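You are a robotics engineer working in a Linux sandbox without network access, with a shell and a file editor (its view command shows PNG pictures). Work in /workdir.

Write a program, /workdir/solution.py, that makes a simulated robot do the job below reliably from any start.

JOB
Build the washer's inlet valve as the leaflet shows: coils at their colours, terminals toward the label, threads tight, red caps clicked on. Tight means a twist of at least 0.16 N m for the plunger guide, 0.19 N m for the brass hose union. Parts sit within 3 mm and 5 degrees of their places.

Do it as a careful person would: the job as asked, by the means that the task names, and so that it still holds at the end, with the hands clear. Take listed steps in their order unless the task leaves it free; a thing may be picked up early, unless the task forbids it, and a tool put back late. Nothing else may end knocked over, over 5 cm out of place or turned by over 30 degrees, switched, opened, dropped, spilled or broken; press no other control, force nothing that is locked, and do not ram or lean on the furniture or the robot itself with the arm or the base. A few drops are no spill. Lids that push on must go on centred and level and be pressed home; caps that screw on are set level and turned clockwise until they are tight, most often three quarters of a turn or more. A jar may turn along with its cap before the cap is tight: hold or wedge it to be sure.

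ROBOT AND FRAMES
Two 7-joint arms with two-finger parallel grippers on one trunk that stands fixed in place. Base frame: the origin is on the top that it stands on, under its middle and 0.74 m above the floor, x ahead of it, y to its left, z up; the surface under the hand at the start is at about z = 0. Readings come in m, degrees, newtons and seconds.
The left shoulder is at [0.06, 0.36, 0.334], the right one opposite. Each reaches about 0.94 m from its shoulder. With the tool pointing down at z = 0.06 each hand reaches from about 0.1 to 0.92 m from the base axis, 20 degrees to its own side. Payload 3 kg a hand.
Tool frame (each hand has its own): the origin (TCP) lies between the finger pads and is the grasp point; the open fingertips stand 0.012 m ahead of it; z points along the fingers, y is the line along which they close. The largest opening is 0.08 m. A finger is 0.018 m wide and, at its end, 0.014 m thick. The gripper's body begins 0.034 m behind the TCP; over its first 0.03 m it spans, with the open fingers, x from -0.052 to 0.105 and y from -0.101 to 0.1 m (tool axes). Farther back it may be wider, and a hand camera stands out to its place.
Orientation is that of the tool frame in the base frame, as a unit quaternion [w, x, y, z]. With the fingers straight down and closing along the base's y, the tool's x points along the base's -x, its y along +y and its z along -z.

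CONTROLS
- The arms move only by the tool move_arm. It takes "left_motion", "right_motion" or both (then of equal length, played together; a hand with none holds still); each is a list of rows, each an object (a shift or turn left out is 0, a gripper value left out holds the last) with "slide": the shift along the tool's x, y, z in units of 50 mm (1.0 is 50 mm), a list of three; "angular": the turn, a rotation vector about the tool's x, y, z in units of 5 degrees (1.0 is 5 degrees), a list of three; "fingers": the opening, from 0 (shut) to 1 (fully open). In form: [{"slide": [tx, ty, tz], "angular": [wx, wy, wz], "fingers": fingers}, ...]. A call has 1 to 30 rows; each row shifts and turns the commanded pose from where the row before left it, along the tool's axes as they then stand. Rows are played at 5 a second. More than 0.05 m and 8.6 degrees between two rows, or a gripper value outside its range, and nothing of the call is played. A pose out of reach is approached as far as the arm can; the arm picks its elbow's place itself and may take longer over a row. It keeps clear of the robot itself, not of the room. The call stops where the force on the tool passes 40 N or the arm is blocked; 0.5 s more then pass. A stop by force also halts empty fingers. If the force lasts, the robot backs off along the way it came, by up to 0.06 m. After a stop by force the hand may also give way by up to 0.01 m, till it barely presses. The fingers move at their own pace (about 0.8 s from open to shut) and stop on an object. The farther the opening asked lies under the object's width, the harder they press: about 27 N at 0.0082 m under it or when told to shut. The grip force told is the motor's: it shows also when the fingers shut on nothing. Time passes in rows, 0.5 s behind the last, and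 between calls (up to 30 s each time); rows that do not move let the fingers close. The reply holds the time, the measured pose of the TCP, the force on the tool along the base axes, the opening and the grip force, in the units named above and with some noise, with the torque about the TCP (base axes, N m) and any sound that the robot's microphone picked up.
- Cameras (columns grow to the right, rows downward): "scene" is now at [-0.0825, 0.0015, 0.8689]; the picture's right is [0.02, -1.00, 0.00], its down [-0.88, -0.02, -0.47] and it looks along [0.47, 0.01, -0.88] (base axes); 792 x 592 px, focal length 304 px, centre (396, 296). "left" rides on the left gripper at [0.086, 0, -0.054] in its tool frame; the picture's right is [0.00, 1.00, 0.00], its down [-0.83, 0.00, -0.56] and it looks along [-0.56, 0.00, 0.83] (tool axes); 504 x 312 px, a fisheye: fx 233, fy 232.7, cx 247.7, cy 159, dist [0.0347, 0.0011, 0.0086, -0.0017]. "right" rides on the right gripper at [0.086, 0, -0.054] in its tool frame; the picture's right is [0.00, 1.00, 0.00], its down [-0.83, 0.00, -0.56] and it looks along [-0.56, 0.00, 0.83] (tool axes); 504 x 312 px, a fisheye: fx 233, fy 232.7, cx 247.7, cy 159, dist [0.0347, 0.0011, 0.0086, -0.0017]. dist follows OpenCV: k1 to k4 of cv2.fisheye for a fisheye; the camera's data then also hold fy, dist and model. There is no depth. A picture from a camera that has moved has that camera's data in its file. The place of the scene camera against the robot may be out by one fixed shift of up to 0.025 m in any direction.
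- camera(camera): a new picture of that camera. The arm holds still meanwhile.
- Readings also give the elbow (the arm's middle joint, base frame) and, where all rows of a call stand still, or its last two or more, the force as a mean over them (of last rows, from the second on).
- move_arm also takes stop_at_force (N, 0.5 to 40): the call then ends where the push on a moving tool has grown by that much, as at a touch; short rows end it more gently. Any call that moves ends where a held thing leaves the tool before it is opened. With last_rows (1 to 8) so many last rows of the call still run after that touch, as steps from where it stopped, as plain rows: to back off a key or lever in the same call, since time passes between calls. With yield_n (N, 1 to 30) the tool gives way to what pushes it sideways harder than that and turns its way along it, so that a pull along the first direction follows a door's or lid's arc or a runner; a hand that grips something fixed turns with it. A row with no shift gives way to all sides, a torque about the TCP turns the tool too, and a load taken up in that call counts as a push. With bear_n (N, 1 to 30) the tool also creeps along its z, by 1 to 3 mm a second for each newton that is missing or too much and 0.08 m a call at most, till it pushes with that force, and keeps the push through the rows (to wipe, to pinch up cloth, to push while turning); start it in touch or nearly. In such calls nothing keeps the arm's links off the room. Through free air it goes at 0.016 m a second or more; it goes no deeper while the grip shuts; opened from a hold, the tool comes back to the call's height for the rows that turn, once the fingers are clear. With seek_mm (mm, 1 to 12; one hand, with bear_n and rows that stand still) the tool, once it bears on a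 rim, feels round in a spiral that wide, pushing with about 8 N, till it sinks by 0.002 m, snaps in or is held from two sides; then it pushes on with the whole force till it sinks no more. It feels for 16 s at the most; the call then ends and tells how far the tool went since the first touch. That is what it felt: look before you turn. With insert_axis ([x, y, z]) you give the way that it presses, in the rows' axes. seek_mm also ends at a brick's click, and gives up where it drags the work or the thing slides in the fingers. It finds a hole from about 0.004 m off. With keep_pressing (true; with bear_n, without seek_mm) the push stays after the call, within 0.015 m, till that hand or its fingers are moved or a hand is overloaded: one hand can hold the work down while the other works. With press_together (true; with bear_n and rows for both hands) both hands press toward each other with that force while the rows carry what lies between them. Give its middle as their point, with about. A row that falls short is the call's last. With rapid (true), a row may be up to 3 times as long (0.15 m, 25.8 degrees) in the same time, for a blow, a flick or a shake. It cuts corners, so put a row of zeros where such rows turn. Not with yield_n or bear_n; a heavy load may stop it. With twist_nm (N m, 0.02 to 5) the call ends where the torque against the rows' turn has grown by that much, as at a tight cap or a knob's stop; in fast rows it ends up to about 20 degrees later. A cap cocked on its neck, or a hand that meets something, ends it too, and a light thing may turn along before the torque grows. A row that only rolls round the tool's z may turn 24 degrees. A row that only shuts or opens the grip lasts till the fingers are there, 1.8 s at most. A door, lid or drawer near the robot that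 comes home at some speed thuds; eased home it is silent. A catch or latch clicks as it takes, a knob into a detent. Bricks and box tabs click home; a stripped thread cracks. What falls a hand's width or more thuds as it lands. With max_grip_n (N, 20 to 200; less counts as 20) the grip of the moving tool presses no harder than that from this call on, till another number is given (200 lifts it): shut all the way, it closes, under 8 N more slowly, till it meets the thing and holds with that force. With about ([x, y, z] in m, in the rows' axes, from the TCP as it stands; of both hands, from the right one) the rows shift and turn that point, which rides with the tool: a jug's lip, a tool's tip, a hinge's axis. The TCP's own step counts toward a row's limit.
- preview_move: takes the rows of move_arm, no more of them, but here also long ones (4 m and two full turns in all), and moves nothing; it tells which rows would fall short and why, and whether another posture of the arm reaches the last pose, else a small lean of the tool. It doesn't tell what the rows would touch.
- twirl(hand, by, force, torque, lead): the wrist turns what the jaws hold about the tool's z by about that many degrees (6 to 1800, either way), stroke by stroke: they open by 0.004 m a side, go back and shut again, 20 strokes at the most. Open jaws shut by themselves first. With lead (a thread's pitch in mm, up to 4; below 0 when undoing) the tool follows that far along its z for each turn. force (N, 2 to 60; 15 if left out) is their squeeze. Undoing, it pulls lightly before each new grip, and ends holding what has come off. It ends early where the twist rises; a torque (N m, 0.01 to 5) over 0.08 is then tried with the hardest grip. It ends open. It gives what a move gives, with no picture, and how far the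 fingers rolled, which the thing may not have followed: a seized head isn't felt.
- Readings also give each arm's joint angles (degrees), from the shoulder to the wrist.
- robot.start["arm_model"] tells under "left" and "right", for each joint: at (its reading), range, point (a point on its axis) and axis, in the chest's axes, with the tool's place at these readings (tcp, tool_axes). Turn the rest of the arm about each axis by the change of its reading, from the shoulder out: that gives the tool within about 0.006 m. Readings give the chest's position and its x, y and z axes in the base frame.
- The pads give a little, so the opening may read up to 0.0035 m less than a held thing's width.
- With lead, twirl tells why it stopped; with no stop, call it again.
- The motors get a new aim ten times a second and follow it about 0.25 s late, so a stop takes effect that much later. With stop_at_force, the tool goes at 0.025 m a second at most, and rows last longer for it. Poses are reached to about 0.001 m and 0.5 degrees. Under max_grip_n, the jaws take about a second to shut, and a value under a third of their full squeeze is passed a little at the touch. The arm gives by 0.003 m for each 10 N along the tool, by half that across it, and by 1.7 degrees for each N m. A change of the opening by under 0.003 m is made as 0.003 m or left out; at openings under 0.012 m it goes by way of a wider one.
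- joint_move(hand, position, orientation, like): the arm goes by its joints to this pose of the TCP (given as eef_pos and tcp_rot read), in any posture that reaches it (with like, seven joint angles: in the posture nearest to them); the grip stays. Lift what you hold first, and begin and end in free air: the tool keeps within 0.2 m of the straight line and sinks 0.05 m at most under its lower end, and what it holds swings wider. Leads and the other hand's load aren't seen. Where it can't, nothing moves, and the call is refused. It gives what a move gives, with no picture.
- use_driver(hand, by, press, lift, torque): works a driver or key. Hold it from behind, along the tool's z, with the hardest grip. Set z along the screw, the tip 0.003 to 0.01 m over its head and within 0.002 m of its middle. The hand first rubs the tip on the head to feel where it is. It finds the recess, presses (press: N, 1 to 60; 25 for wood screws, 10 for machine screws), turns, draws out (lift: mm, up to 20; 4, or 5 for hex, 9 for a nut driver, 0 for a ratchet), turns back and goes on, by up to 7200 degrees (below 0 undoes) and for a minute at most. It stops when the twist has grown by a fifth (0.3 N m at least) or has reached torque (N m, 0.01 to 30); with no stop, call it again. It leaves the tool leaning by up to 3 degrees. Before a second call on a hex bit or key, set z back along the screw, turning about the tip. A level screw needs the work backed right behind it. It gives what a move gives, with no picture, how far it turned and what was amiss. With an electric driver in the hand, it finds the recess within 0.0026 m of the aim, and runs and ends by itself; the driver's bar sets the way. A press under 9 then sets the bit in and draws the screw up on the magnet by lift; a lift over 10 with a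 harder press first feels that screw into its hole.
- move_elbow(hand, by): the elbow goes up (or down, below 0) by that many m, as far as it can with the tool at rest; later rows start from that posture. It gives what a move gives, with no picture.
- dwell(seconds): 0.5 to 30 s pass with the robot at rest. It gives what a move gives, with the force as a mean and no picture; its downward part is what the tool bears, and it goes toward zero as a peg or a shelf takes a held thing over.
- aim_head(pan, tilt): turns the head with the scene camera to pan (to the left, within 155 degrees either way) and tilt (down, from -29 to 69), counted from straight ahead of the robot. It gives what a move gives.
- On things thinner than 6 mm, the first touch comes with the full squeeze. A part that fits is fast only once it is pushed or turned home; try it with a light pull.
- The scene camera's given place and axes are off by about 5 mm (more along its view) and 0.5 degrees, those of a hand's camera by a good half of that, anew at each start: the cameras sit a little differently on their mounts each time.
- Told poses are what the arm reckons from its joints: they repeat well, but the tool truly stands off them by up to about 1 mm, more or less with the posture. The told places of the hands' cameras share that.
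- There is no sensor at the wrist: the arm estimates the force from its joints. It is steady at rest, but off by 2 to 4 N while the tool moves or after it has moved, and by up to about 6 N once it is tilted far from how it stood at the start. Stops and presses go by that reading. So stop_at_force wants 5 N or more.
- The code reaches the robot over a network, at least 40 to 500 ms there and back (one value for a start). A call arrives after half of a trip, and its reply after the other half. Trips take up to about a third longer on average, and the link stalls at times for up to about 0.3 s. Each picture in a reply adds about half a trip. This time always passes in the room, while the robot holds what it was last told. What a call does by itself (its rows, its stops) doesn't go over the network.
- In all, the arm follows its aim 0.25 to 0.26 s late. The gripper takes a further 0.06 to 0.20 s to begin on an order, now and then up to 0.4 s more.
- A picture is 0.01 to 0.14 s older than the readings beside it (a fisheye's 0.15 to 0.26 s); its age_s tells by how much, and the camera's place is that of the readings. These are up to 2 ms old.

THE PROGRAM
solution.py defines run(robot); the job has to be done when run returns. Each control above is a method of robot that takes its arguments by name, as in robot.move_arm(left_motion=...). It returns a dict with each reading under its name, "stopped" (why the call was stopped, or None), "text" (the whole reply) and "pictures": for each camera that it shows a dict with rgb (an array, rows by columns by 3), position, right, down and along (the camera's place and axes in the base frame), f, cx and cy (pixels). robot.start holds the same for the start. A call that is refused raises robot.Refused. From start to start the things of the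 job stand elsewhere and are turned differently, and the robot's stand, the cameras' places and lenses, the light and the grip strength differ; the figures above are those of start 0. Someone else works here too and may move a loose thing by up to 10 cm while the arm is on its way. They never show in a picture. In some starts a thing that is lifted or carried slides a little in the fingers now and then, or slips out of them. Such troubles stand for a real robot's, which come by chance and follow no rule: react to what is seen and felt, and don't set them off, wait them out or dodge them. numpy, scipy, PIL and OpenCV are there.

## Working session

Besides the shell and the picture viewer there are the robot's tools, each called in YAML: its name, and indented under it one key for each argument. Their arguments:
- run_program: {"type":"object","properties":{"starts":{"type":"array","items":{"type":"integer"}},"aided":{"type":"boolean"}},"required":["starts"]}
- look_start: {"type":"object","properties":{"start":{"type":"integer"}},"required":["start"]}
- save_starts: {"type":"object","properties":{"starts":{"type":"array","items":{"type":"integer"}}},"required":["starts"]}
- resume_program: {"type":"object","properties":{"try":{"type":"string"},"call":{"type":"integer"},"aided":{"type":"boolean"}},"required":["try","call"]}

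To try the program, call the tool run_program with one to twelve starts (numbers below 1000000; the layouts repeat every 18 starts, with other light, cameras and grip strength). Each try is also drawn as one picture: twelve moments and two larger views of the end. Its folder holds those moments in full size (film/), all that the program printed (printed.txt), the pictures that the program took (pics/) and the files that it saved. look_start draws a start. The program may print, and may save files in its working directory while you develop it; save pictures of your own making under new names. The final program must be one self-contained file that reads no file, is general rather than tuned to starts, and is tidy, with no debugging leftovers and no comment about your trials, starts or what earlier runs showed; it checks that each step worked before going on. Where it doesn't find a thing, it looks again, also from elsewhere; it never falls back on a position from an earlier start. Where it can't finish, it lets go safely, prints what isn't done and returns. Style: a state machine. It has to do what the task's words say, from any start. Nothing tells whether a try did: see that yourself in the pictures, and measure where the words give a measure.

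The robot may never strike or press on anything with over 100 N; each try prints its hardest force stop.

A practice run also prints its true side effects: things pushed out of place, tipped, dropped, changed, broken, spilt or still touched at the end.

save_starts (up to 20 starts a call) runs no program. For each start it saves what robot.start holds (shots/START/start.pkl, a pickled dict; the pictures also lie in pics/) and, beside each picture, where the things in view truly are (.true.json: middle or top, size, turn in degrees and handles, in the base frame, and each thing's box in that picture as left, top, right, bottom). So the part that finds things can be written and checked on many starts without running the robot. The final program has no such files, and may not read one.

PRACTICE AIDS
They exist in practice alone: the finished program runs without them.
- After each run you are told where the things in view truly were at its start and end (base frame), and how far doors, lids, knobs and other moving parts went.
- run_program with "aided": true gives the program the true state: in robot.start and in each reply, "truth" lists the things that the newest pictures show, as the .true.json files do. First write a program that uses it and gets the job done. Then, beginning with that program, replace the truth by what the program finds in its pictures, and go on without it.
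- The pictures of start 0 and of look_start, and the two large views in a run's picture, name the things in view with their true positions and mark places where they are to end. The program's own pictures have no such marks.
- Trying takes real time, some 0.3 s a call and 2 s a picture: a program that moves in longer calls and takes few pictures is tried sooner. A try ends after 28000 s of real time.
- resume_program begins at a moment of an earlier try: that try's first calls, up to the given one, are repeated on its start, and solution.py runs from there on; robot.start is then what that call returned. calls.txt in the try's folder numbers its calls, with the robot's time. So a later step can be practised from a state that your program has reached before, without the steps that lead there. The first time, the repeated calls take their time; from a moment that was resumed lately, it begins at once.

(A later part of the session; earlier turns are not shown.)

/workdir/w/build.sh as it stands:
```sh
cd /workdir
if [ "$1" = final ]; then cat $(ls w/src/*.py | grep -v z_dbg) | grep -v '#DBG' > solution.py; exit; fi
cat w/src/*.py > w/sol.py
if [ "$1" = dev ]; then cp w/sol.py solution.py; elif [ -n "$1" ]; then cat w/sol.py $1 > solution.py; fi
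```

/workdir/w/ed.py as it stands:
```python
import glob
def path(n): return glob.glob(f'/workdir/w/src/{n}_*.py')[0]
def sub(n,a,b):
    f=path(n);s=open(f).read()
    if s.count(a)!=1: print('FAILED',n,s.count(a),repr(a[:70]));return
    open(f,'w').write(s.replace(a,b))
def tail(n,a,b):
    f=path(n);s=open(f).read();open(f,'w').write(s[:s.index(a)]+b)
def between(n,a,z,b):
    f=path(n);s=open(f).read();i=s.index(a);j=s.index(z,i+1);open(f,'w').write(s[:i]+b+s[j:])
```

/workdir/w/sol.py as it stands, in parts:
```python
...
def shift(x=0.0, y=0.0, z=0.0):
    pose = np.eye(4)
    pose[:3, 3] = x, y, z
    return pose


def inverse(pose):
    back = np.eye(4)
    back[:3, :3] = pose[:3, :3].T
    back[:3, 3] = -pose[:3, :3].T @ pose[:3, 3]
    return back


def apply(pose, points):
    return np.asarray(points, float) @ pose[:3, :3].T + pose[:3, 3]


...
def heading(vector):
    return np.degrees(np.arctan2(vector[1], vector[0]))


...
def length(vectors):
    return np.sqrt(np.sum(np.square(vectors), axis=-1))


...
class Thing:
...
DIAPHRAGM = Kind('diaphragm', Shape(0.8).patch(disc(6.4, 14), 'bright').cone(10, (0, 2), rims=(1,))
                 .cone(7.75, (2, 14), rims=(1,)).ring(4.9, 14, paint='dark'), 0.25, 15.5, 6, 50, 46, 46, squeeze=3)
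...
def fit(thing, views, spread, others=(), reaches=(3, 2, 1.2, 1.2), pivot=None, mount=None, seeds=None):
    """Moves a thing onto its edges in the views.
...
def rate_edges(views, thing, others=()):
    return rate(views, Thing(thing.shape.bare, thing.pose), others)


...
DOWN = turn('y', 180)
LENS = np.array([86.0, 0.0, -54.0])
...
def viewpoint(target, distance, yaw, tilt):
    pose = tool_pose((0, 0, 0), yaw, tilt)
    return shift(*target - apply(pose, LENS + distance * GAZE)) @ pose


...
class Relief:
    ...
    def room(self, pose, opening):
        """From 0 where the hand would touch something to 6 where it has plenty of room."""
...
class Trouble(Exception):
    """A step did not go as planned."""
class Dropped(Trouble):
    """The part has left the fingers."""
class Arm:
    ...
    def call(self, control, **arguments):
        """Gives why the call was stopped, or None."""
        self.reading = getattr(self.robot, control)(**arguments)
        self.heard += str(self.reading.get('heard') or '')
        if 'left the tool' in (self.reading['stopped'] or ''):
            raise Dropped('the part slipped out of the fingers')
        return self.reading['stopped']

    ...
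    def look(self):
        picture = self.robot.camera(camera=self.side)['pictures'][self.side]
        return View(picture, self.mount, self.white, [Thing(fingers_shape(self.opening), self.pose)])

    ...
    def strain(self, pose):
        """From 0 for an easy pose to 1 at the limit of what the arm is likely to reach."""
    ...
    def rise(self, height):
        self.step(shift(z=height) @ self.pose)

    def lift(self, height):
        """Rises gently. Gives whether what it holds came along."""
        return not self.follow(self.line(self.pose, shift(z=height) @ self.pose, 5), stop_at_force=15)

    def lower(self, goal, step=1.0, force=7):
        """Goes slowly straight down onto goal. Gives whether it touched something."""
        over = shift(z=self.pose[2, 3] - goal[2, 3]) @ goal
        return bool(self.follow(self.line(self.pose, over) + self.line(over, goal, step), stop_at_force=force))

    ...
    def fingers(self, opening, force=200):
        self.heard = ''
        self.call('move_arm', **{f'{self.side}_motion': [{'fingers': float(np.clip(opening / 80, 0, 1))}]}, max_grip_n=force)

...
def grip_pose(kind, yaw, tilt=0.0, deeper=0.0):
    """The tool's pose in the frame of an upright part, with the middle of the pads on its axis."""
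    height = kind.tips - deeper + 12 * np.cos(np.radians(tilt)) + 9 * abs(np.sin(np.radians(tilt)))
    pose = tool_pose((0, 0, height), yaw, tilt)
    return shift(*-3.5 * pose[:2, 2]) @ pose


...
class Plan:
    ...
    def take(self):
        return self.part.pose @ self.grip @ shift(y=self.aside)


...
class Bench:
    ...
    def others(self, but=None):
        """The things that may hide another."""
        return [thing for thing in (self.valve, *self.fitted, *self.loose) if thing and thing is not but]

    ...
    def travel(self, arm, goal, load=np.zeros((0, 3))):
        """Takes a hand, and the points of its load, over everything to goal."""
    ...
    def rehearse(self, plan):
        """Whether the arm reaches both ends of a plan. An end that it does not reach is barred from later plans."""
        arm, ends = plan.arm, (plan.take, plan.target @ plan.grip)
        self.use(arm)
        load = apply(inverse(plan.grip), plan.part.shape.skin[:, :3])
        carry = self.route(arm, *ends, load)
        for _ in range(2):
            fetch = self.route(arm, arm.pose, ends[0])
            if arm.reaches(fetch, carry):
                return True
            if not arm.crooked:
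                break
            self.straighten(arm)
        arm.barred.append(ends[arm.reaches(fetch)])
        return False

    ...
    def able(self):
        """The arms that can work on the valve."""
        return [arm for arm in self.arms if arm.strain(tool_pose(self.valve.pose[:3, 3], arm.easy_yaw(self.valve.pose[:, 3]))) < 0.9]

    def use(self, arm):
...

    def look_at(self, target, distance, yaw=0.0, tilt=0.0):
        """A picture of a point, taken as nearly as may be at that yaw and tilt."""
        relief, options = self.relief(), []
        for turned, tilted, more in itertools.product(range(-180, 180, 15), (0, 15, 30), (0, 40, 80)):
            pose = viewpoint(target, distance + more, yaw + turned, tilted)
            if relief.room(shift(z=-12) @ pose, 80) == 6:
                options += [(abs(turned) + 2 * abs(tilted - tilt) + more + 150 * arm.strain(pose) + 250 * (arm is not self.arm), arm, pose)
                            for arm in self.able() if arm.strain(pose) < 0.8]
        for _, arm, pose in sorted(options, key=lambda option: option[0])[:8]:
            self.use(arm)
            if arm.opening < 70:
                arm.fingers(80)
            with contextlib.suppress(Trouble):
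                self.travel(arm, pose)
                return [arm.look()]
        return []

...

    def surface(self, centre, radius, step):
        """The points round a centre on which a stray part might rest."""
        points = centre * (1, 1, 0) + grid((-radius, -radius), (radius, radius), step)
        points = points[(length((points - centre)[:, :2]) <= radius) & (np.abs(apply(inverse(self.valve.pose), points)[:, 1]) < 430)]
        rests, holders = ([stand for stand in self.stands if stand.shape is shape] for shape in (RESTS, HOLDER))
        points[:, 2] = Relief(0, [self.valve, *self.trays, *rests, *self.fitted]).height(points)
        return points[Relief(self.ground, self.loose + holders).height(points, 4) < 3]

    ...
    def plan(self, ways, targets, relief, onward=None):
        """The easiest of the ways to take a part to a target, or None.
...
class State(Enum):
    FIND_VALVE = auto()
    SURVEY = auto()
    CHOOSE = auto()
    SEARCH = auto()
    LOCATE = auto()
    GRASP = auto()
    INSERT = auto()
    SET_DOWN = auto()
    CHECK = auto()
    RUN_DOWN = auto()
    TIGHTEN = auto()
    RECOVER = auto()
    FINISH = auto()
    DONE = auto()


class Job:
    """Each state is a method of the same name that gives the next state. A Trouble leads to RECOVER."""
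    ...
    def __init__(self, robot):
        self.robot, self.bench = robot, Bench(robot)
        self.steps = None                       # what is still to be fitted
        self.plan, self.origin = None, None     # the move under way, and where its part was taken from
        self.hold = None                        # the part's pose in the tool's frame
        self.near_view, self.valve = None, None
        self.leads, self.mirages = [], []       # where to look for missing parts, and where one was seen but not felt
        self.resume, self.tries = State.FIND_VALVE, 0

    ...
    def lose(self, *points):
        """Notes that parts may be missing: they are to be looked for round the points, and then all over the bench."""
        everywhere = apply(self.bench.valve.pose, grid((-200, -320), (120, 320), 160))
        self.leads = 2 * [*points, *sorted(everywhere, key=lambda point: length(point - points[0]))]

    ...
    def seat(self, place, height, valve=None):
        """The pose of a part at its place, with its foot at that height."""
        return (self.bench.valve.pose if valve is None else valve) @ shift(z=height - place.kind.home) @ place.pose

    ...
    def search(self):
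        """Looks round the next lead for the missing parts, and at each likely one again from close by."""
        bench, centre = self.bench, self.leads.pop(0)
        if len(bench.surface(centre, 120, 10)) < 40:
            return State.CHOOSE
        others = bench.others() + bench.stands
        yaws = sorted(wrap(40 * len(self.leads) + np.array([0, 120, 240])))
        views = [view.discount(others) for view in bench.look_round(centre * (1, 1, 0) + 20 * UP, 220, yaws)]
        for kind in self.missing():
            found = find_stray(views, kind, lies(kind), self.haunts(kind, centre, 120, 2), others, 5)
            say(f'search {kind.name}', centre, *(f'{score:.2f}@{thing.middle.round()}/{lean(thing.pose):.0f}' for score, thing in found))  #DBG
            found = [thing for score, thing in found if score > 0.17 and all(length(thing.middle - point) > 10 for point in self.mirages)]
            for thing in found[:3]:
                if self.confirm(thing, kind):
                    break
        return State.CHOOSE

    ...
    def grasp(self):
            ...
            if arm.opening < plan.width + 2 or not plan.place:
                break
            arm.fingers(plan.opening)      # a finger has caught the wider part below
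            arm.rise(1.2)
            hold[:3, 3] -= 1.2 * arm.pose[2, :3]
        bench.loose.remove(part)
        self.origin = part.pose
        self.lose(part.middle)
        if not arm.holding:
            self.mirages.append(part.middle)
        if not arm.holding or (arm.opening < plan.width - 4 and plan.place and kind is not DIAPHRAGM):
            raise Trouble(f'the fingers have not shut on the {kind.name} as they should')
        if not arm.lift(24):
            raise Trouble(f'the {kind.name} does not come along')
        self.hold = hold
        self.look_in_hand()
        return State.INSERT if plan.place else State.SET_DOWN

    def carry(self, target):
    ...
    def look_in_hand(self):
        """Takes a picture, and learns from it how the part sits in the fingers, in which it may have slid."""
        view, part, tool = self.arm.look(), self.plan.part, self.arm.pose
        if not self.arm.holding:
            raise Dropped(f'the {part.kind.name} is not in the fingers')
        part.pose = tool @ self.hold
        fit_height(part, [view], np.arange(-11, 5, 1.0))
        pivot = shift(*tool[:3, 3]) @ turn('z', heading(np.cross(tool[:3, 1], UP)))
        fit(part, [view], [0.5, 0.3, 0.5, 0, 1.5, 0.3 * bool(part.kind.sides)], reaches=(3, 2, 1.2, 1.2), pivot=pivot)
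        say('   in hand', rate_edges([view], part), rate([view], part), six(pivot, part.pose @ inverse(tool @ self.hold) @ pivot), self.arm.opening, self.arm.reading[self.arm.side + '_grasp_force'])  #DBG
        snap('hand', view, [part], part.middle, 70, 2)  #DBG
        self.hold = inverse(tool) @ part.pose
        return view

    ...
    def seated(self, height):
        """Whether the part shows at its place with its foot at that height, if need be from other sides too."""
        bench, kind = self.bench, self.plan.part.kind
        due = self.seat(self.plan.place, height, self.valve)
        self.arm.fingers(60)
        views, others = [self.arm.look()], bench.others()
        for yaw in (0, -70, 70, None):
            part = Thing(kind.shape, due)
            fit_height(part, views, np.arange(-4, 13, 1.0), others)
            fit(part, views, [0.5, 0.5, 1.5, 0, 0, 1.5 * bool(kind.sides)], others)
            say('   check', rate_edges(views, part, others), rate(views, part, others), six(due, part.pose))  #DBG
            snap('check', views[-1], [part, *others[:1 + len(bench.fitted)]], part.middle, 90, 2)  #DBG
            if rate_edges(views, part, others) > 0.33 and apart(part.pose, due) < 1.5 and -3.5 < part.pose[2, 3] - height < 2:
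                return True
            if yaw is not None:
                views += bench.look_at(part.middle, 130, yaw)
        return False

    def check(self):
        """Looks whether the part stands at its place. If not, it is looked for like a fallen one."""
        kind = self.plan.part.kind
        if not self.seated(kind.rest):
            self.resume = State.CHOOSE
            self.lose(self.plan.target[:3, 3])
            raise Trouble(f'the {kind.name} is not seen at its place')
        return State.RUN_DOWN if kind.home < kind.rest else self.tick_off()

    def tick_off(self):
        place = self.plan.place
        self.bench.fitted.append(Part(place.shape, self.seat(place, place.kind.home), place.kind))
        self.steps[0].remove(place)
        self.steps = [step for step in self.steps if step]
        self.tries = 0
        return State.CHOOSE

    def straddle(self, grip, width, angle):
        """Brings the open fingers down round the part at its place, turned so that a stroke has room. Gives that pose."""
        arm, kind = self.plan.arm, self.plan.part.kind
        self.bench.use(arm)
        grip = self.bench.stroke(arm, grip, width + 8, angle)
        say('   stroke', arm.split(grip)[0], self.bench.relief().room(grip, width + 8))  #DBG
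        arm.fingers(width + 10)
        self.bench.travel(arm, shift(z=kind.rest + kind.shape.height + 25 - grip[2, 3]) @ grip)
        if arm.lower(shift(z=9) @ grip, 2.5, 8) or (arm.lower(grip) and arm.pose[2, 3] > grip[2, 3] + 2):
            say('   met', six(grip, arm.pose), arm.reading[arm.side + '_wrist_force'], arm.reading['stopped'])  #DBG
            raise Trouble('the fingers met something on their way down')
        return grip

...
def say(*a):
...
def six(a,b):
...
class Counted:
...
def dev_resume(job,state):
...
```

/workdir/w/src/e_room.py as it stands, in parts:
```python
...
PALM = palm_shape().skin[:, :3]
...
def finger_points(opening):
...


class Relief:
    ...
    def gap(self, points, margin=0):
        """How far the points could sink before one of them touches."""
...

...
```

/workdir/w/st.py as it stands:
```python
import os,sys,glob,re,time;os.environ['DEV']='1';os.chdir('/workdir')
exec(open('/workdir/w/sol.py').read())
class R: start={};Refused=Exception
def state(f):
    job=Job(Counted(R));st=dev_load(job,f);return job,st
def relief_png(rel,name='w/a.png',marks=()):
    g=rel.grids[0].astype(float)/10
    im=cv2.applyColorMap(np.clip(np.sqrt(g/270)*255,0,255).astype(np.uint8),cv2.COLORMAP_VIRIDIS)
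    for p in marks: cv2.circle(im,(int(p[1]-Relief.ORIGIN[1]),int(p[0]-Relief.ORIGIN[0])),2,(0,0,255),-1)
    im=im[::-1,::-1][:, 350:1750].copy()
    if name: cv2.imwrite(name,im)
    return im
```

View /workdir/w/a.png

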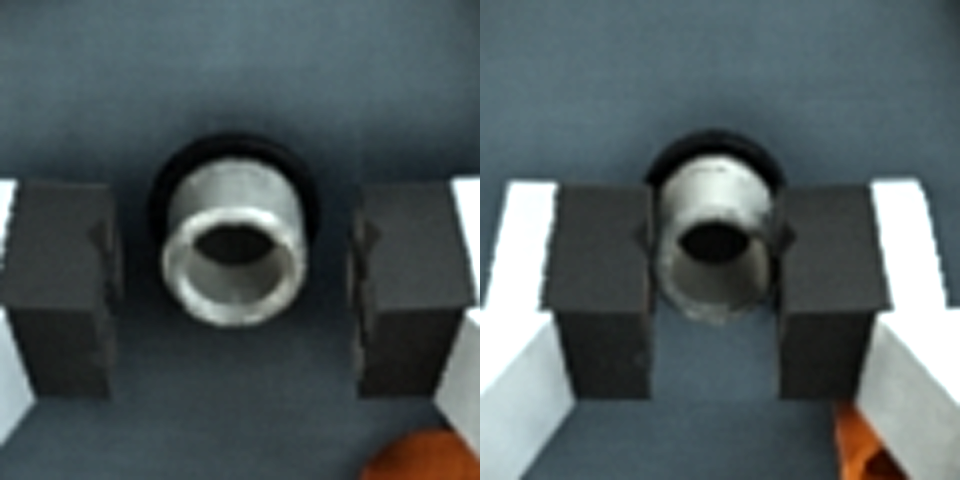

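```bash
cd /workdir/w; python3 - <<'E'
from ed import *
between('h','    def look_at(self','    def surface(','''    def look_at(self, target, distance, yaw=0.0, tilt=0.0, unlike=()):
        """A picture of a point, taken as nearly as may be at that yaw and tilt, and from elsewhere than the views in unlike."""
        relief, options = self.relief(), []
        for turned, tilted, more in itertools.product(range(-180, 180, 15), (0, 15, 30, 50), (0, 40, 80)):
            pose = viewpoint(target, distance + more, yaw + turned, tilted)
            if relief.room(shift(z=-12) @ pose, 80) == 6:
                spacing = min((length((apply(pose, LENS) - view.eye)[:2]) for view in unlike), default=distance) / distance
                cost = abs(turned) + 2 * abs(tilted - tilt) + more + 400 * max(0, 0.6 - spacing)
                options += [(cost + 150 * arm.strain(pose) + 250 * (arm is not self.arm), arm, pose)
                            for arm in self.able() if arm.strain(pose) < 0.8]
        for _, arm, pose in sorted(options, key=lambda option: option[0])[:8]:
            self.use(arm)
            if arm.opening < 70:
                arm.fingers(80)
            with contextlib.suppress(Trouble):
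                self.travel(arm, pose)
                return [arm.look()]
        return []

    def look_round(self, target, distance, yaws):
        views = []
        for yaw in yaws:
            views += self.look_at(target, distance, yaw, unlike=views)
        return views

''')
sub('i',"views += bench.look_at(part.middle, 130, yaw)","views += bench.look_at(part.middle, 130, yaw, unlike=views)")
sub('i',"""        if not arm.holding:
            self.mirages.append(part.middle)
        if not arm.holding or (arm.opening < plan.width - 4 and plan.place and kind is not DIAPHRAGM):
            raise Trouble(f'the fingers have not shut on the {kind.name} as they should')
        if not arm.lift(24):
            raise Trouble(f'the {kind.name} does not come along')
        self.hold = hold
        self.look_in_hand()
""","""        self.mirages.append(part.middle)
        if kind is not DIAPHRAGM and (not arm.holding or (plan.place and arm.opening < plan.width - 4)):
            raise Trouble(f'the fingers have not shut on the {kind.name} as they should')
        if not arm.lift(24):
            raise Trouble(f'the {kind.name} does not come along')
        self.hold = hold
        self.look_in_hand()
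        self.mirages.pop()
""")
sub('i',"""score > 0.17 and all(length(thing.middle - point) > 10 for point in self.mirages)]""","""score > 0.17 and sum(length(thing.middle - point) < 10 for point in self.mirages) < 3]""")
sub('i',"""        if not self.arm.holding:
            raise Dropped(f'the {part.kind.name} is not in the fingers')
        part.pose""","""        part.pose""")
sub('i',"""        self.hold = inverse(tool) @ part.pose
""","""        if not self.arm.holding and (part.kind is not DIAPHRAGM or rate_edges([view], part) < 0.3):      # soft, it is hardly felt
            raise Dropped(f'the {part.kind.name} is not in the fingers')
        self.hold = inverse(tool) @ part.pose
""")
sub('i',"where one was seen but not felt","where one was seen but not got")
sub('f',"""        if 'left the tool' in""","""        say('   STOP', control, [k for k in arguments], self.reading['stopped'], self.reading[self.side + '_wrist_force']) if self.reading['stopped'] and ('40' in self.reading['stopped'] or not {'stop_at_force', 'twist_nm', 'seek_mm'} & set(arguments)) else None  #DBG
        if 'left the tool' in""")
E
cat > r_coil.py <<'E'
RESUME='/workdir/runs/043_start24/st_495.pkl'
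def run(robot):
    robot=Counted(robot);job=Job(robot);b=job.bench
    state=dev_resume(job,None)
    def yaw(tag,look=True):
        arm=job.arm;due=job.seat(job.plan.place,63,job.valve);v=arm.look();t=Thing(job.plan.part.shape,due)
        for _ in range(2): fit(t,[v],[0.5,0.5,0.5,0,0,5],b.others())
        tr=[(round(o['yaw'],1),np.round(np.array(o['centre'])*1000,1)) for o in robot._last.get('truth',[]) if o['name']==job.plan.part.kind.name] if 0 else ''
        say('   ',tag,six(due,t.pose),arm.opening,arm.reading[arm.side+'_wrist_force'],arm.reading[arm.side+'_torque'],'hand',six(due,arm.pose@DOWN))
    def let_go():
        arm=job.arm;yaw('held');job.hold=None;arm.fingers(42);yaw('open');arm.rise(28);yaw('risen')
    job.let_go=let_go
    for n in range(2):
        while state is not State.CHECK: state=getattr(job,state.name.lower())()
        arm=job.arm;kind=job.plan.part.kind;due=job.seat(job.plan.place,63,job.valve)
        for name,y,deep,close in [('A',270,0,27),('A',270,0,27),('B',270,0,36),('B',270,0,36),('C',0,4,27),('C',0,4,27),('D',0,8,35.5),('A',270,0,27),('B',270,0,35.5)]:
            g=due@grip_pose(kind,y,0,deep)
            if b.relief().room(g,42)<1: say('no room');continue
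            arm.fingers(42);b.travel(arm,shift(z=20)@g);arm.lower(g,2);arm.fingers(close,22);yaw(name+' shut');arm.fingers(42);yaw(name+' open');arm.rise(20)
        state=job.tick_off()
E
cd ..; bash w/build.sh w/r_coil.py; ls runs/043_start24/st_49*
```

```text
runs/043_start24/st_495.pkl
```

resume_program:
  try: "043_start24"
  call: 495

```text
start 24: the program ran to its end; ended at 1261 s after 50 calls; force stops 0; side effects: none; picture: runs/044_start24/film.png
truly, at the start (base frame, m): rubber diaphragm middle [0.249, 0.27, 0.011], turned 93.0 degrees; blue coil middle [0.362, -0.297, 0.017], turned -70.0 degrees; rubber diaphragm middle [0.295, 0.272, 0.011], turned 93.0 degrees; steel plunger middle [0.322, 0.207, 0.021], turned 93.0 degrees; yellow coil middle [0.436, -0.28, 0.017], turned -84.0 degrees; rubber diaphragm middle [0.341, 0.274, 0.011], turned 93.0 degrees; steel plunger middle [0.372, 0.21, 0.021], turned 93.0 degrees; green coil middle [0.287, -0.312, 0.017], turned -74.0 degrees; clamp bar middle [0.465, 0.013, 0.017], turned -93.0 degrees; flow limiter middle [0.394, 0.277, 0.017], turned 93.0 degrees; mesh strainer middle [0.442, 0.213, 0.015], turned 93.0 degrees; plunger guide middle [0.27, -0.249, 0.033], turned 102.0 degrees; plunger guide middle [0.335, -0.235, 0.033], turned 102.0 degrees; plunger guide middle [0.399, -0.222, 0.033], turned 102.0 degrees; push cap middle [0.466, -0.208, 0.012], turned 102.0 degrees; push cap middle [0.486, -0.265, 0.012], turned 102.0 degrees
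truly, at the end (base frame, m): blue coil middle [0.358, 0.059, 0.076], turned -90.0 degrees; yellow coil middle [0.358, 0.0, 0.076], turned -90.0 degrees; green coil middle [0.287, -0.312, 0.017], turned -74.0 degrees; clamp bar middle [0.21, -0.03, 0.003], turned -104.0 degrees; flow limiter middle [0.394, 0.277, 0.017], turned 93.0 degrees; mesh strainer middle [0.442, 0.213, 0.015], turned 93.0 degrees; plunger guide middle [0.365, -0.058, 0.071], turned 101.0 degrees; plunger guide middle [0.365, 0.0, 0.071], turned 103.0 degrees; plunger guide middle [0.365, 0.058, 0.071], turned 104.0 degrees; push cap middle [0.466, -0.208, 0.012], turned 102.0 degrees; push cap middle [0.486, -0.265, 0.012], turned 102.0 degrees; brass hose union middle [0.446, 0.279, 0.032], turned 93.0 degrees; bar rest middle [0.465, 0.013, 0.007], turned -93.0 degrees; inlet valve leaflet middle [0.636, 0.021, 0.133], turned -90.0 degrees; grey seal tray middle [0.345, 0.244, 0.007], turned -87.0 degrees; grey coil tray middle [0.37, -0.264, 0.006], turned -78.0 degrees
```

```bash
cd /workdir; cut -c1-190 runs/044_start24/log.txt; cat runs/044_start24/printed.txt
```

```text
== [497] blue coil t1176 left cost 1 at [ 367.3 -295.     4. ] lean 0>0 yaw -70>-90 tilt -0>-0 aside 0 to [364.1  58.2  63. ] q3 53.00
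   locate [(0.82, array([ 1. ,  0.3,  0. ,  0. ,  0. , -0.3]))] []
   grasp 0.44 refit [0.1 0.3 0.8 0.  0.  0.1] off [-0.1  1.   0.3  0.1  0.2  0.3]
   width 35.20 36 20.40
   rises [51  5  7  7  8  9 11 10 10 12 18 34 51 60 57 30 16]
   in hand 0.83 0.53 [ 1.   0.4 -0.1 -0.  -0.4 -0.1] 35.20 20.50
   in hand 0.78 0.44 [ 0.5 -0.6 -0.4  0.   0.6  0.1] 35.20 20.50
   valve [-0.3 -0.6  0.1  0.   0.  -0.1]
   touch 0.38 [-0.   0.2] [-0.5, 0.8, 0.7] True 
    held [0.3 0.2 0.3 0.  0.  0.2] 35.20 [-0.5, 0.8, 0.7] [0.09, -0.02, 0.05] hand [  0.3   0.6  35.5  -0.    0.3 -89.9]
    open [ 0.1  0.3  0.2  0.   0.  -0.1] 42.20 [-0.2, 0.6, 0.0] [0.1, -0.01, 0.05] hand [  0.3   0.6  35.4  -0.    0.3 -89.9]
    risen [ 0.   0.7  0.2  0.   0.  -0.3] 42.20 [0.6, -0.1, -2.4] [0.15, 0.1, -0.03] hand [  0.4   0.1  63.4  -0.    0.3 -89.9]
no room
no room
no room
no room
no room
no room
no room
no room
no room
== [521] yellow coil t1217 left cost 2 at [ 441.7 -279.4    4. ] lean 0>0 yaw -84>-90 tilt -0>-0 aside 0 to [364.    0.2  63. ] q3 69.60
   locate [(0.82, array([ 0.4,  0.3, -0. ,  0. ,  0. , -0.6]))] []
   grasp 0.45 refit [ 0.2  0.2  0.4  0.   0.  -0.2] off [ 0.3  0.2  0.1  0.1  0.1 -0.4]
   width 35.20 36 20.50
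   in hand 0.84 0.45 [ 0.1  0.1 -0.1 -0.   0.3 -0.2] 35.20 20.30
   in hand 0.81 0.45 [ 0.2 -0.  -0.2  0.   0.2  0.1] 35.20 20.90
   valve [ 0.1 -0.2 -0.1  0.   0.   0. ]
   touch 0.45 [ 0.8 -0.1] [0.0, 0.2, 0.1] True 
    held [ 0.5 -0.3  0.6  0.   0.  -0.1] 35.20 [0.0, 0.2, 0.1] [0.12, 0.13, 0.04] hand [  0.5  -0.1  35.6   0.   -0.5 -90. ]
    open [ 0.1 -0.4  0.3  0.   0.   0.1] 42.20 [-0.3, 0.6, 1.1] [0.13, 0.1, -0.01] hand [ -0.5   0.2  35.6   0.   -0.5 -90. ]
    risen [-0.1  0.2  0.5  0.   0.   0.1] 42.20 [-0.4, 0.8, -0.5] [0.12, -0.01, -0.02] hand [ -0.6   0.5  63.5   0.   -0.5 -90. ]
no room
no room
no room
no room
no room
no room
no room
no room
no room
```

```bash
cd /workdir; cat > w/t32.py <<'E'
exec(open('/workdir/w/st.py').read())
J,_=state('runs/043_start24/st_495.pkl');b=J.bench
place=J.steps[0][0];kind=place.kind;due=J.seat(place,63);rel=b.relief()
for y,deep in((270,0),(0,4),(0,8)):
    g=due@grip_pose(kind,y,0,deep);print(g[:3,3],rel.room(g,42),rel.gap(apply(g,PALM),2),rel.gap(apply(g,finger_points(42))))
E
python3 w/t32.py; grep -n "room" w/src/e_room.py
```

```text
[364.1  58.2  98. ] 6 33.0 55.0
[364.1  58.2  94. ] 0 23.0 -6.0
[364.1  58.2  90. ] 0 19.0 -10.0
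3:# ---------------------------------------------------------------- room to move
51:        self.grids, self.rooms = [(10 * np.broadcast_to(ground, self.SIZE)).astype(np.int16)], {}
79:    def room(self, pose, opening):
80:        """From 0 where the hand would touch something to 6 where it has plenty of room."""
82:        if key not in self.rooms:
84:            self.rooms[key] = next((margin for margin in range(6) if self.gap(fingers, margin) < 0.3
86:        return self.rooms[key]
```

```bash
cd /workdir; cat > w/r_coil.py <<'E'
RESUME='/workdir/runs/043_start24/st_495.pkl'
def run(robot):
    robot=Counted(robot);job=Job(robot)
    state=dev_resume(job,None);b=job.bench
    def yaw():
        arm=job.arm;due=job.seat(job.plan.place,63,job.valve);v=arm.look();t=Thing(job.plan.part.shape,due)
        for _ in range(2): fit(t,[v],[0.5,0.5,0.5,0,0,5],b.others())
        return f'{six(due,t.pose)[[0,1,5]]}'
    rng=np.random.default_rng(0)
    for n in range(2):
        while state is not State.CHECK: state=getattr(job,state.name.lower())()
        arm=job.arm;kind=job.plan.part.kind;due=job.seat(job.plan.place,63,job.valve);say('first',yaw())
        g=due@grip_pose(kind,270)
        for dx,dy in ((0.8,0),(-0.8,0),(0,0.8),(0,-0.8),(0.8,-0.8),(-0.8,-0.8)):
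            arm.lower(g,2);arm.fingers(27);arm.rise(4);arm.lower(shift(dx,dy,-2)@g);a=yaw();f=arm.reading[arm.side+'_wrist_force'];arm.fingers(42);c=yaw();arm.rise(15);d=yaw()
            arm.lower(g,2);arm.fingers(36);o=arm.opening;gf=arm.reading[arm.side+'_grasp_force'];arm.fingers(42);arm.rise(15)
            say((dx,dy),'held',a,f,'open',c,'risen',d,'squared',yaw(),o,gf)
        state=job.tick_off()
E
bash w/build.sh w/r_coil.py
```

```text
(no output)
```

resume_program:
  try: "043_start24"
  call: 495

```text
start 24: the program ran to its end; ended at 1508 s after 215 calls; force stops 0; side effects: none; picture: runs/045_start24/film.png
truly, at the start (base frame, m): rubber diaphragm middle [0.249, 0.27, 0.011], turned 93.0 degrees; blue coil middle [0.362, -0.297, 0.017], turned -70.0 degrees; rubber diaphragm middle [0.295, 0.272, 0.011], turned 93.0 degrees; steel plunger middle [0.322, 0.207, 0.021], turned 93.0 degrees; yellow coil middle [0.436, -0.28, 0.017], turned -84.0 degrees; rubber diaphragm middle [0.341, 0.274, 0.011], turned 93.0 degrees; steel plunger middle [0.372, 0.21, 0.021], turned 93.0 degrees; green coil middle [0.287, -0.312, 0.017], turned -74.0 degrees; clamp bar middle [0.465, 0.013, 0.017], turned -93.0 degrees; flow limiter middle [0.394, 0.277, 0.017], turned 93.0 degrees; mesh strainer middle [0.442, 0.213, 0.015], turned 93.0 degrees; plunger guide middle [0.27, -0.249, 0.033], turned 102.0 degrees; plunger guide middle [0.335, -0.235, 0.033], turned 102.0 degrees; plunger guide middle [0.399, -0.222, 0.033], turned 102.0 degrees; push cap middle [0.466, -0.208, 0.012], turned 102.0 degrees; push cap middle [0.486, -0.265, 0.012], turned 102.0 degrees
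truly, at the end (base frame, m): blue coil middle [0.359, 0.058, 0.076], turned -90.0 degrees; yellow coil middle [0.358, -0.001, 0.076], turned -89.0 degrees; green coil middle [0.287, -0.312, 0.017], turned -74.0 degrees; clamp bar middle [0.21, -0.03, 0.003], turned -104.0 degrees; flow limiter middle [0.394, 0.277, 0.017], turned 93.0 degrees; mesh strainer middle [0.442, 0.213, 0.015], turned 93.0 degrees; plunger guide middle [0.365, -0.058, 0.071], turned 101.0 degrees; plunger guide middle [0.365, 0.0, 0.071], turned 103.0 degrees; plunger guide middle [0.365, 0.058, 0.071], turned 104.0 degrees; push cap middle [0.466, -0.208, 0.012], turned 102.0 degrees; push cap middle [0.486, -0.265, 0.012], turned 102.0 degrees; brass hose union middle [0.446, 0.279, 0.032], turned 93.0 degrees; bar rest middle [0.465, 0.013, 0.007], turned -93.0 degrees; inlet valve leaflet middle [0.636, 0.021, 0.133], turned -90.0 degrees; grey seal tray middle [0.345, 0.244, 0.007], turned -87.0 degrees; grey coil tray middle [0.37, -0.264, 0.006], turned -78.0 degrees
```

```bash
cd /workdir; grep -E "first|held|touch|STOP" runs/045_start24/log.txt | cut -c1-190; cat runs/045_start24/printed.txt
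```

```text
   touch 0.22 [ 0.5 -0.4] [-1.3, -2.4, -0.1] True 
first [-0.5  0.1 -3.7]
(0.8, 0) held [ 0.6 -0.3  0.8] [-0.6, -0.5, -0.4] open [-0.  -0.3  0.1] risen [0.  0.  0.1] squared [-0.3  0.1 -0.2] 36.30 0.10
(-0.8, 0) held [-0.1 -0.1 -0.4] [0.3, 0.3, -0.3] open [ 0.1  0.1 -0.2] risen [-0.1  0.7 -0.3] squared [-0.1  0.8 -0.3] 36.30 0.10
(0, 0.8) held [-0.   0.1 -0.3] [0.6, 0.3, -0.3] open [ 0.   0.  -0.2] risen [ 0.   0.3 -0.3] squared [-0.3  0.5 -0.2] 36.30 0.00
(0, -0.8) held [ 0.1 -1.1 -0.4] [-0.1, 0.6, 0.6] open [ 0.1 -0.6  0.9] risen [-0.2  0.2  0.8] squared [-0.4 -0.1  0.1] 36.30 0.00
(0.8, -0.8) held [ 0.3 -0.9  0.3] [1.0, 2.1, 0.1] open [ 0.4 -1.   0.3] risen [ 0.2 -0.8  0.3] squared [-0.2 -0.   0.2] 36.50 0.30
(-0.8, -0.8) held [-0.2 -0.1 -0. ] [0.3, 0.3, -0.1] open [-0.2 -0.3  0.5] risen [-0.1  0.3  0.4] squared [ 0.7 -0.2  0.1] 36.30 0.10
   touch 0.82 [ 0.1 -0.7] [0.2, 1.0, 0.2] True 
first [-0.1 -0.4 -0.1]
(0.8, 0) held [ 1.  -0.8 -0.5] [0.6, 0.8, 0.0] open [ 1.2 -0.8 -0.2] risen [ 1.  -0.6 -0.7] squared [ 0.3 -0.4 -0.6] 36.30 0.10
(-0.8, 0) held [ 0.3 -1.2  0.1] [-0.1, 1.4, 0.2] open [ 0.4 -1.3  0.4] risen [ 0.3 -1.3 -0.1] squared [ 0.4 -1.1 -0.1] 36.30 0.10
(0, 0.8) held [-0.3 -0.6 -0.4] [0.5, -0.2, -0.4] open [ 0.7 -0.1 -0.1] risen [ 0.4 -0.2 -0.6] squared [ 0.2 -0.4 -0.3] 36.30 0.00
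(0, -0.8) held [ 0.  -0.9 -0.3] [-0.9, 0.5, -0.1] open [ 1.2 -0.9 -0.1] risen [ 0.7 -0.6 -0.8] squared [-0.4 -0.7 -0.7] 36.30 0.10
(0.8, -0.8) held [ 0.9 -1.1 -0.4] [-0.7, 0.1, -0.4] open [ 0.9 -1.2 -0.2] risen [ 1.  -0.8 -0.5] squared [ 0.3 -0.8 -0.2] 36.30 0.10
(-0.8, -0.8) held [ 0.1 -1.3  0.9] [0.8, 1.3, -0.1] open [ 1.1 -1.   1.6] risen [ 1.  -0.8  1.4] squared [ 0.2 -0.8  0.7] 36.30 0.00
```

```bash
cd /workdir/w; python3 - <<'E'
from ed import *
sub('i',"    CHECK = auto()\n","    CHECK = auto()\n    SQUARE = auto()\n")
sub('i','''        """Whether the part shows at its place with its foot at that height, if need be from other sides too."""''','''        """The part if it shows at its place with its foot at that height, if need be from other sides too; else None."""''')
sub('i',"[0.5, 0.5, 1.5, 0, 0, 1.5 * bool(kind.sides)], others)","[0.5, 0.5, 1.5, 0, 0, 3 * bool(kind.sides)], others)")
sub('i',"""                return True
            if yaw is not None:""","""                return part
            if yaw is not None:""")
sub('i',"""unlike=views)
        return False
""","""unlike=views)
        return None
""")
between('i','    def check(self):','    def tick_off(self):','''    def check(self):
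        """Looks whether the part stands at its place. If not, it is looked for like a fallen one."""
        kind = self.plan.part.kind
        part = self.seated(kind.rest)
        if not part:
            self.resume = State.CHOOSE
            self.lose(self.plan.target[:3, 3])
            raise Trouble(f'the {kind.name} is not seen at its place')
        if kind.sides == 4 and abs(heading((inverse(self.valve) @ part.pose)[:, 0])) > 1.3 + 0.15 * self.tries:
            return State.SQUARE
        return State.RUN_DOWN if kind.home < kind.rest else self.tick_off()

    def square(self):
        """Turns a coil true, which may roll on its guide as it is let go, by bringing the fingers just onto its faces."""
        arm, kind = self.plan.arm, self.plan.part.kind
        self.tries += 2
        if self.tries > self.TRIES:
            raise Trouble(f'the {kind.name} does not stay true')
        grip = self.seat(self.plan.place, kind.rest, self.valve) @ self.plan.grip
        self.bench.use(arm)
        arm.fingers(kind.width + 8)
        self.bench.travel(arm, shift(z=25) @ grip)
        if arm.lower(grip, 2) and arm.pose[2, 3] > grip[2, 3] + 1.5:
            raise Trouble('the fingers met something on their way down')
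        arm.fingers(kind.width)
        self.let_go()
        return State.CHECK

''')
E
cd ..; bash w/build.sh w/r_res.py
```

```text
(no output)
```

run_program:
  starts: [0,6,7,9]
  aided: true

```text
start 0: the program ran to its end; ended at 327 s after 144 calls; force stops 0; side effects: none; picture: runs/046_start0/film.png
truly, at the start (base frame, m): rubber diaphragm middle [0.28, 0.278, 0.011], turned 78.0 degrees; steel plunger middle [0.286, 0.209, 0.021], turned 78.0 degrees; blue coil middle [0.334, -0.267, 0.017], turned -90.0 degrees; rubber diaphragm middle [0.325, 0.269, 0.011], turned 78.0 degrees; steel plunger middle [0.335, 0.199, 0.021], turned 78.0 degrees; yellow coil middle [0.41, -0.275, 0.017], turned -104.0 degrees; rubber diaphragm middle [0.37, 0.26, 0.011], turned 78.0 degrees; steel plunger middle [0.384, 0.189, 0.021], turned 78.0 degrees; green coil middle [0.259, -0.256, 0.017], turned -94.0 degrees; clamp bar middle [0.482, -0.001, 0.017], turned -87.0 degrees; flow limiter middle [0.422, 0.249, 0.017], turned 78.0 degrees; mesh strainer middle [0.453, 0.175, 0.015], turned 78.0 degrees; plunger guide middle [0.264, -0.191, 0.033], turned 82.0 degrees; plunger guide middle [0.329, -0.199, 0.033], turned 82.0 degrees; plunger guide middle [0.395, -0.208, 0.033], turned 82.0 degrees; push cap middle [0.462, -0.217, 0.012], turned 82.0 degrees
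truly, at the end (base frame, m): rubber diaphragm middle [0.28, 0.278, 0.011], turned 78.0 degrees; steel plunger middle [0.286, 0.209, 0.021], turned 78.0 degrees; blue coil middle [0.334, -0.267, 0.017], turned -90.0 degrees; rubber diaphragm middle [0.325, 0.269, 0.011], turned 78.0 degrees; steel plunger middle [0.335, 0.199, 0.021], turned 78.0 degrees; yellow coil middle [0.41, -0.275, 0.017], turned -104.0 degrees; rubber diaphragm middle [0.226, 0.001, 0.007], turned 82.0 degrees; steel plunger middle [0.391, 0.169, 0.009], turned -122.0 degrees; green coil middle [0.259, -0.256, 0.017], turned -94.0 degrees; clamp bar middle [0.482, -0.001, 0.017], turned -87.0 degrees; flow limiter middle [0.422, 0.249, 0.017], turned 78.0 degrees; mesh strainer middle [0.452, 0.175, 0.015], turned 78.0 degrees; plunger guide middle [0.264, -0.191, 0.033], turned 82.0 degrees; plunger guide middle [0.329, -0.199, 0.033], turned 82.0 degrees; plunger guide middle [0.384, -0.233, 0.033], turned 82.0 degrees; push cap middle [0.462, -0.217, 0.012], turned 82.0 degrees
The next part is not found or can not be taken.

start 6: the program ran to its end; ended at 1427 s after 630 calls; force stops 0; side effects: none; picture: runs/046_start6/film.png
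truly, at the start (base frame, m): rubber diaphragm middle [0.249, 0.27, 0.011], turned 93.0 degrees; steel plunger middle [0.272, 0.205, 0.021], turned 93.0 degrees; blue coil middle [0.362, -0.297, 0.017], turned -70.0 degrees; rubber diaphragm middle [0.295, 0.272, 0.011], turned 93.0 degrees; yellow coil middle [0.436, -0.28, 0.017], turned -84.0 degrees; rubber diaphragm middle [0.341, 0.274, 0.011], turned 93.0 degrees; steel plunger middle [0.372, 0.21, 0.021], turned 93.0 degrees; green coil middle [0.287, -0.312, 0.017], turned -74.0 degrees; clamp bar middle [0.465, 0.013, 0.017], turned -93.0 degrees; flow limiter middle [0.394, 0.277, 0.017], turned 93.0 degrees; mesh strainer middle [0.442, 0.213, 0.015], turned 93.0 degrees; plunger guide middle [0.27, -0.249, 0.033], turned 102.0 degrees; plunger guide middle [0.335, -0.235, 0.033], turned 102.0 degrees; plunger guide middle [0.399, -0.222, 0.033], turned 102.0 degrees; push cap middle [0.466, -0.208, 0.012], turned 102.0 degrees; push cap middle [0.486, -0.265, 0.012], turned 102.0 degrees
truly, at the end (base frame, m): rubber diaphragm middle [0.249, 0.27, 0.011], turned 93.0 degrees; steel plunger middle [0.272, 0.205, 0.021], turned 93.0 degrees; blue coil middle [0.362, -0.297, 0.017], turned -70.0 degrees; rubber diaphragm middle [0.295, 0.272, 0.011], turned 93.0 degrees; steel plunger middle [0.322, 0.207, 0.021], turned 93.0 degrees; yellow coil middle [0.437, -0.282, 0.017], turned -83.0 degrees; rubber diaphragm middle [0.341, 0.274, 0.011], turned 93.0 degrees; steel plunger middle [0.372, 0.21, 0.021], turned 93.0 degrees; green coil middle [0.287, -0.312, 0.017], turned -74.0 degrees; clamp bar middle [0.465, 0.013, 0.017], turned -93.0 degrees; flow limiter middle [0.394, 0.277, 0.017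], turned 93.0 degrees; mesh strainer middle [0.442, 0.213, 0.015], turned 93.0 degrees; plunger guide middle [0.27, -0.249, 0.033], turned 102.0 degrees; plunger guide middle [0.335, -0.235, 0.033], turned 102.0 degrees; plunger guide middle [0.179, 0.011, 0.029], turned 161.0 degrees; push cap middle [0.466, -0.208, 0.012], turned 102.0 degrees

start 7: the program ran to its end; ended at 593 s after 241 calls; force stops 0; side effects: none; picture: runs/046_start7/film.png
truly, at the start (base frame, m): rubber diaphragm middle [0.179, 0.256, 0.011], turned 90.0 degrees; steel plunger middle [0.2, 0.19, 0.021], turned 90.0 degrees; blue coil middle [0.347, -0.285, 0.017], turned -64.0 degrees; rubber diaphragm middle [0.225, 0.256, 0.011], turned 90.0 degrees; steel plunger middle [0.25, 0.19, 0.021], turned 90.0 degrees; yellow coil middle [0.418, -0.26, 0.017], turned -78.0 degrees; rubber diaphragm middle [0.271, 0.256, 0.011], turned 90.0 degrees; steel plunger middle [0.3, 0.19, 0.021], turned 90.0 degrees; green coil middle [0.274, -0.308, 0.017], turned -68.0 degrees; clamp bar middle [0.471, 0.053, 0.017], turned -82.0 degrees; flow limiter middle [0.324, 0.257, 0.017], turned 90.0 degrees; mesh strainer middle [0.37, 0.191, 0.015], turned 90.0 degrees; plunger guide middle [0.251, -0.247, 0.033], turned 108.0 degrees; plunger guide middle [0.313, -0.226, 0.033], turned 108.0 degrees; plunger guide middle [0.376, -0.206, 0.033], turned 108.0 degrees; push cap middle [0.441, -0.185, 0.012], turned 108.0 degrees
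truly, at the end (base frame, m): rubber diaphragm middle [0.179, 0.255, 0.011], turned 90.0 degrees; steel plunger middle [0.199, 0.19, 0.021], turned 90.0 degrees; blue coil middle [0.347, -0.285, 0.017], turned -64.0 degrees; rubber diaphragm middle [0.225, 0.256, 0.011], turned 90.0 degrees; steel plunger middle [0.249, 0.19, 0.021], turned 90.0 degrees; yellow coil middle [0.418, -0.26, 0.017], turned -78.0 degrees; rubber diaphragm middle [0.271, 0.256, 0.011], turned 90.0 degrees; steel plunger middle [0.331, 0.121, 0.017], turned 83.0 degrees; clamp bar middle [0.471, 0.053, 0.017], turned -82.0 degrees; flow limiter middle [0.208, 0.061, 0.013], turned 26.0 degrees; mesh strainer middle [0.369, 0.19, 0.015], turned 90.0 degrees; plunger guide middle [0.251, -0.247, 0.033], turned 108.0 degrees; plunger guide middle [0.313, -0.226, 0.033], turned 108.0 degrees; plunger guide middle [0.376, -0.206, 0.033], turned 108.0 degrees; push cap middle [0.441, -0.185, 0.012], turned 108.0 degrees; push cap middle [0.467, -0.239, 0.012], turned 108.0 degrees
The next part is not found or can not be taken.

start 9: the program ran to its end; ended at 977 s after 348 calls; force stops 0; side effects: none; picture: runs/046_start9/film.png
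truly, at the start (base frame, m): rubber diaphragm middle [0.155, 0.25, 0.011], turned 94.0 degrees; blue coil middle [0.276, -0.274, 0.017], turned -75.0 degrees; rubber diaphragm middle [0.201, 0.253, 0.011], turned 94.0 degrees; yellow coil middle [0.351, -0.262, 0.017], turned -89.0 degrees; rubber diaphragm middle [0.247, 0.256, 0.011], turned 94.0 degrees; green coil middle [0.201, -0.283, 0.017], turned -79.0 degrees; clamp bar middle [0.461, 0.037, 0.017], turned -87.0 degrees; flow limiter middle [0.299, 0.26, 0.017], turned 94.0 degrees; mesh strainer middle [0.349, 0.197, 0.015], turned 94.0 degrees; plunger guide middle [0.189, -0.218, 0.033], turned 97.0 degrees; plunger guide middle [0.254, -0.21, 0.033], turned 97.0 degrees; plunger guide middle [0.32, -0.202, 0.033], turned 97.0 degrees; push cap middle [0.387, -0.193, 0.012], turned 97.0 degrees; push cap middle [0.403, -0.252, 0.012], turned 97.0 degrees; brass hose union middle [0.351, 0.263, 0.032], turned 94.0 degrees; inlet valve leaflet middle [0.619, 0.085, 0.133], turned -88.0 degrees
truly, at the end (base frame, m): rubber diaphragm middle [0.155, 0.25, 0.011], turned 94.0 degrees; steel plunger middle [0.179, 0.185, 0.021], turned 94.0 degrees; blue coil middle [0.224, 0.004, 0.013], turned -90.0 degrees; rubber diaphragm middle [0.201, 0.253, 0.011], turned 94.0 degrees; steel plunger middle [0.229, 0.189, 0.021], turned 94.0 degrees; yellow coil middle [0.351, -0.262, 0.017], turned -89.0 degrees; rubber diaphragm middle [0.235, 0.229, 0.011], turned 97.0 degrees; steel plunger middle [0.279, 0.192, 0.021], turned 94.0 degrees; green coil middle [0.201, -0.283, 0.017], turned -79.0 degrees; clamp bar middle [0.461, 0.037, 0.017], turned -87.0 degrees; flow limiter middle [0.299, 0.26, 0.017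], turned 94.0 degrees; mesh strainer middle [0.161, 0.135, 0.009], turned -25.0 degrees; plunger guide middle [0.189, -0.218, 0.033], turned 97.0 degrees; plunger guide middle [0.254, -0.21, 0.033], turned 97.0 degrees; plunger guide middle [0.32, -0.202, 0.033], turned 97.0 degrees; push cap middle [0.387, -0.193, 0.012], turned 97.0 degrees
The next part is not found or can not be taken.
```

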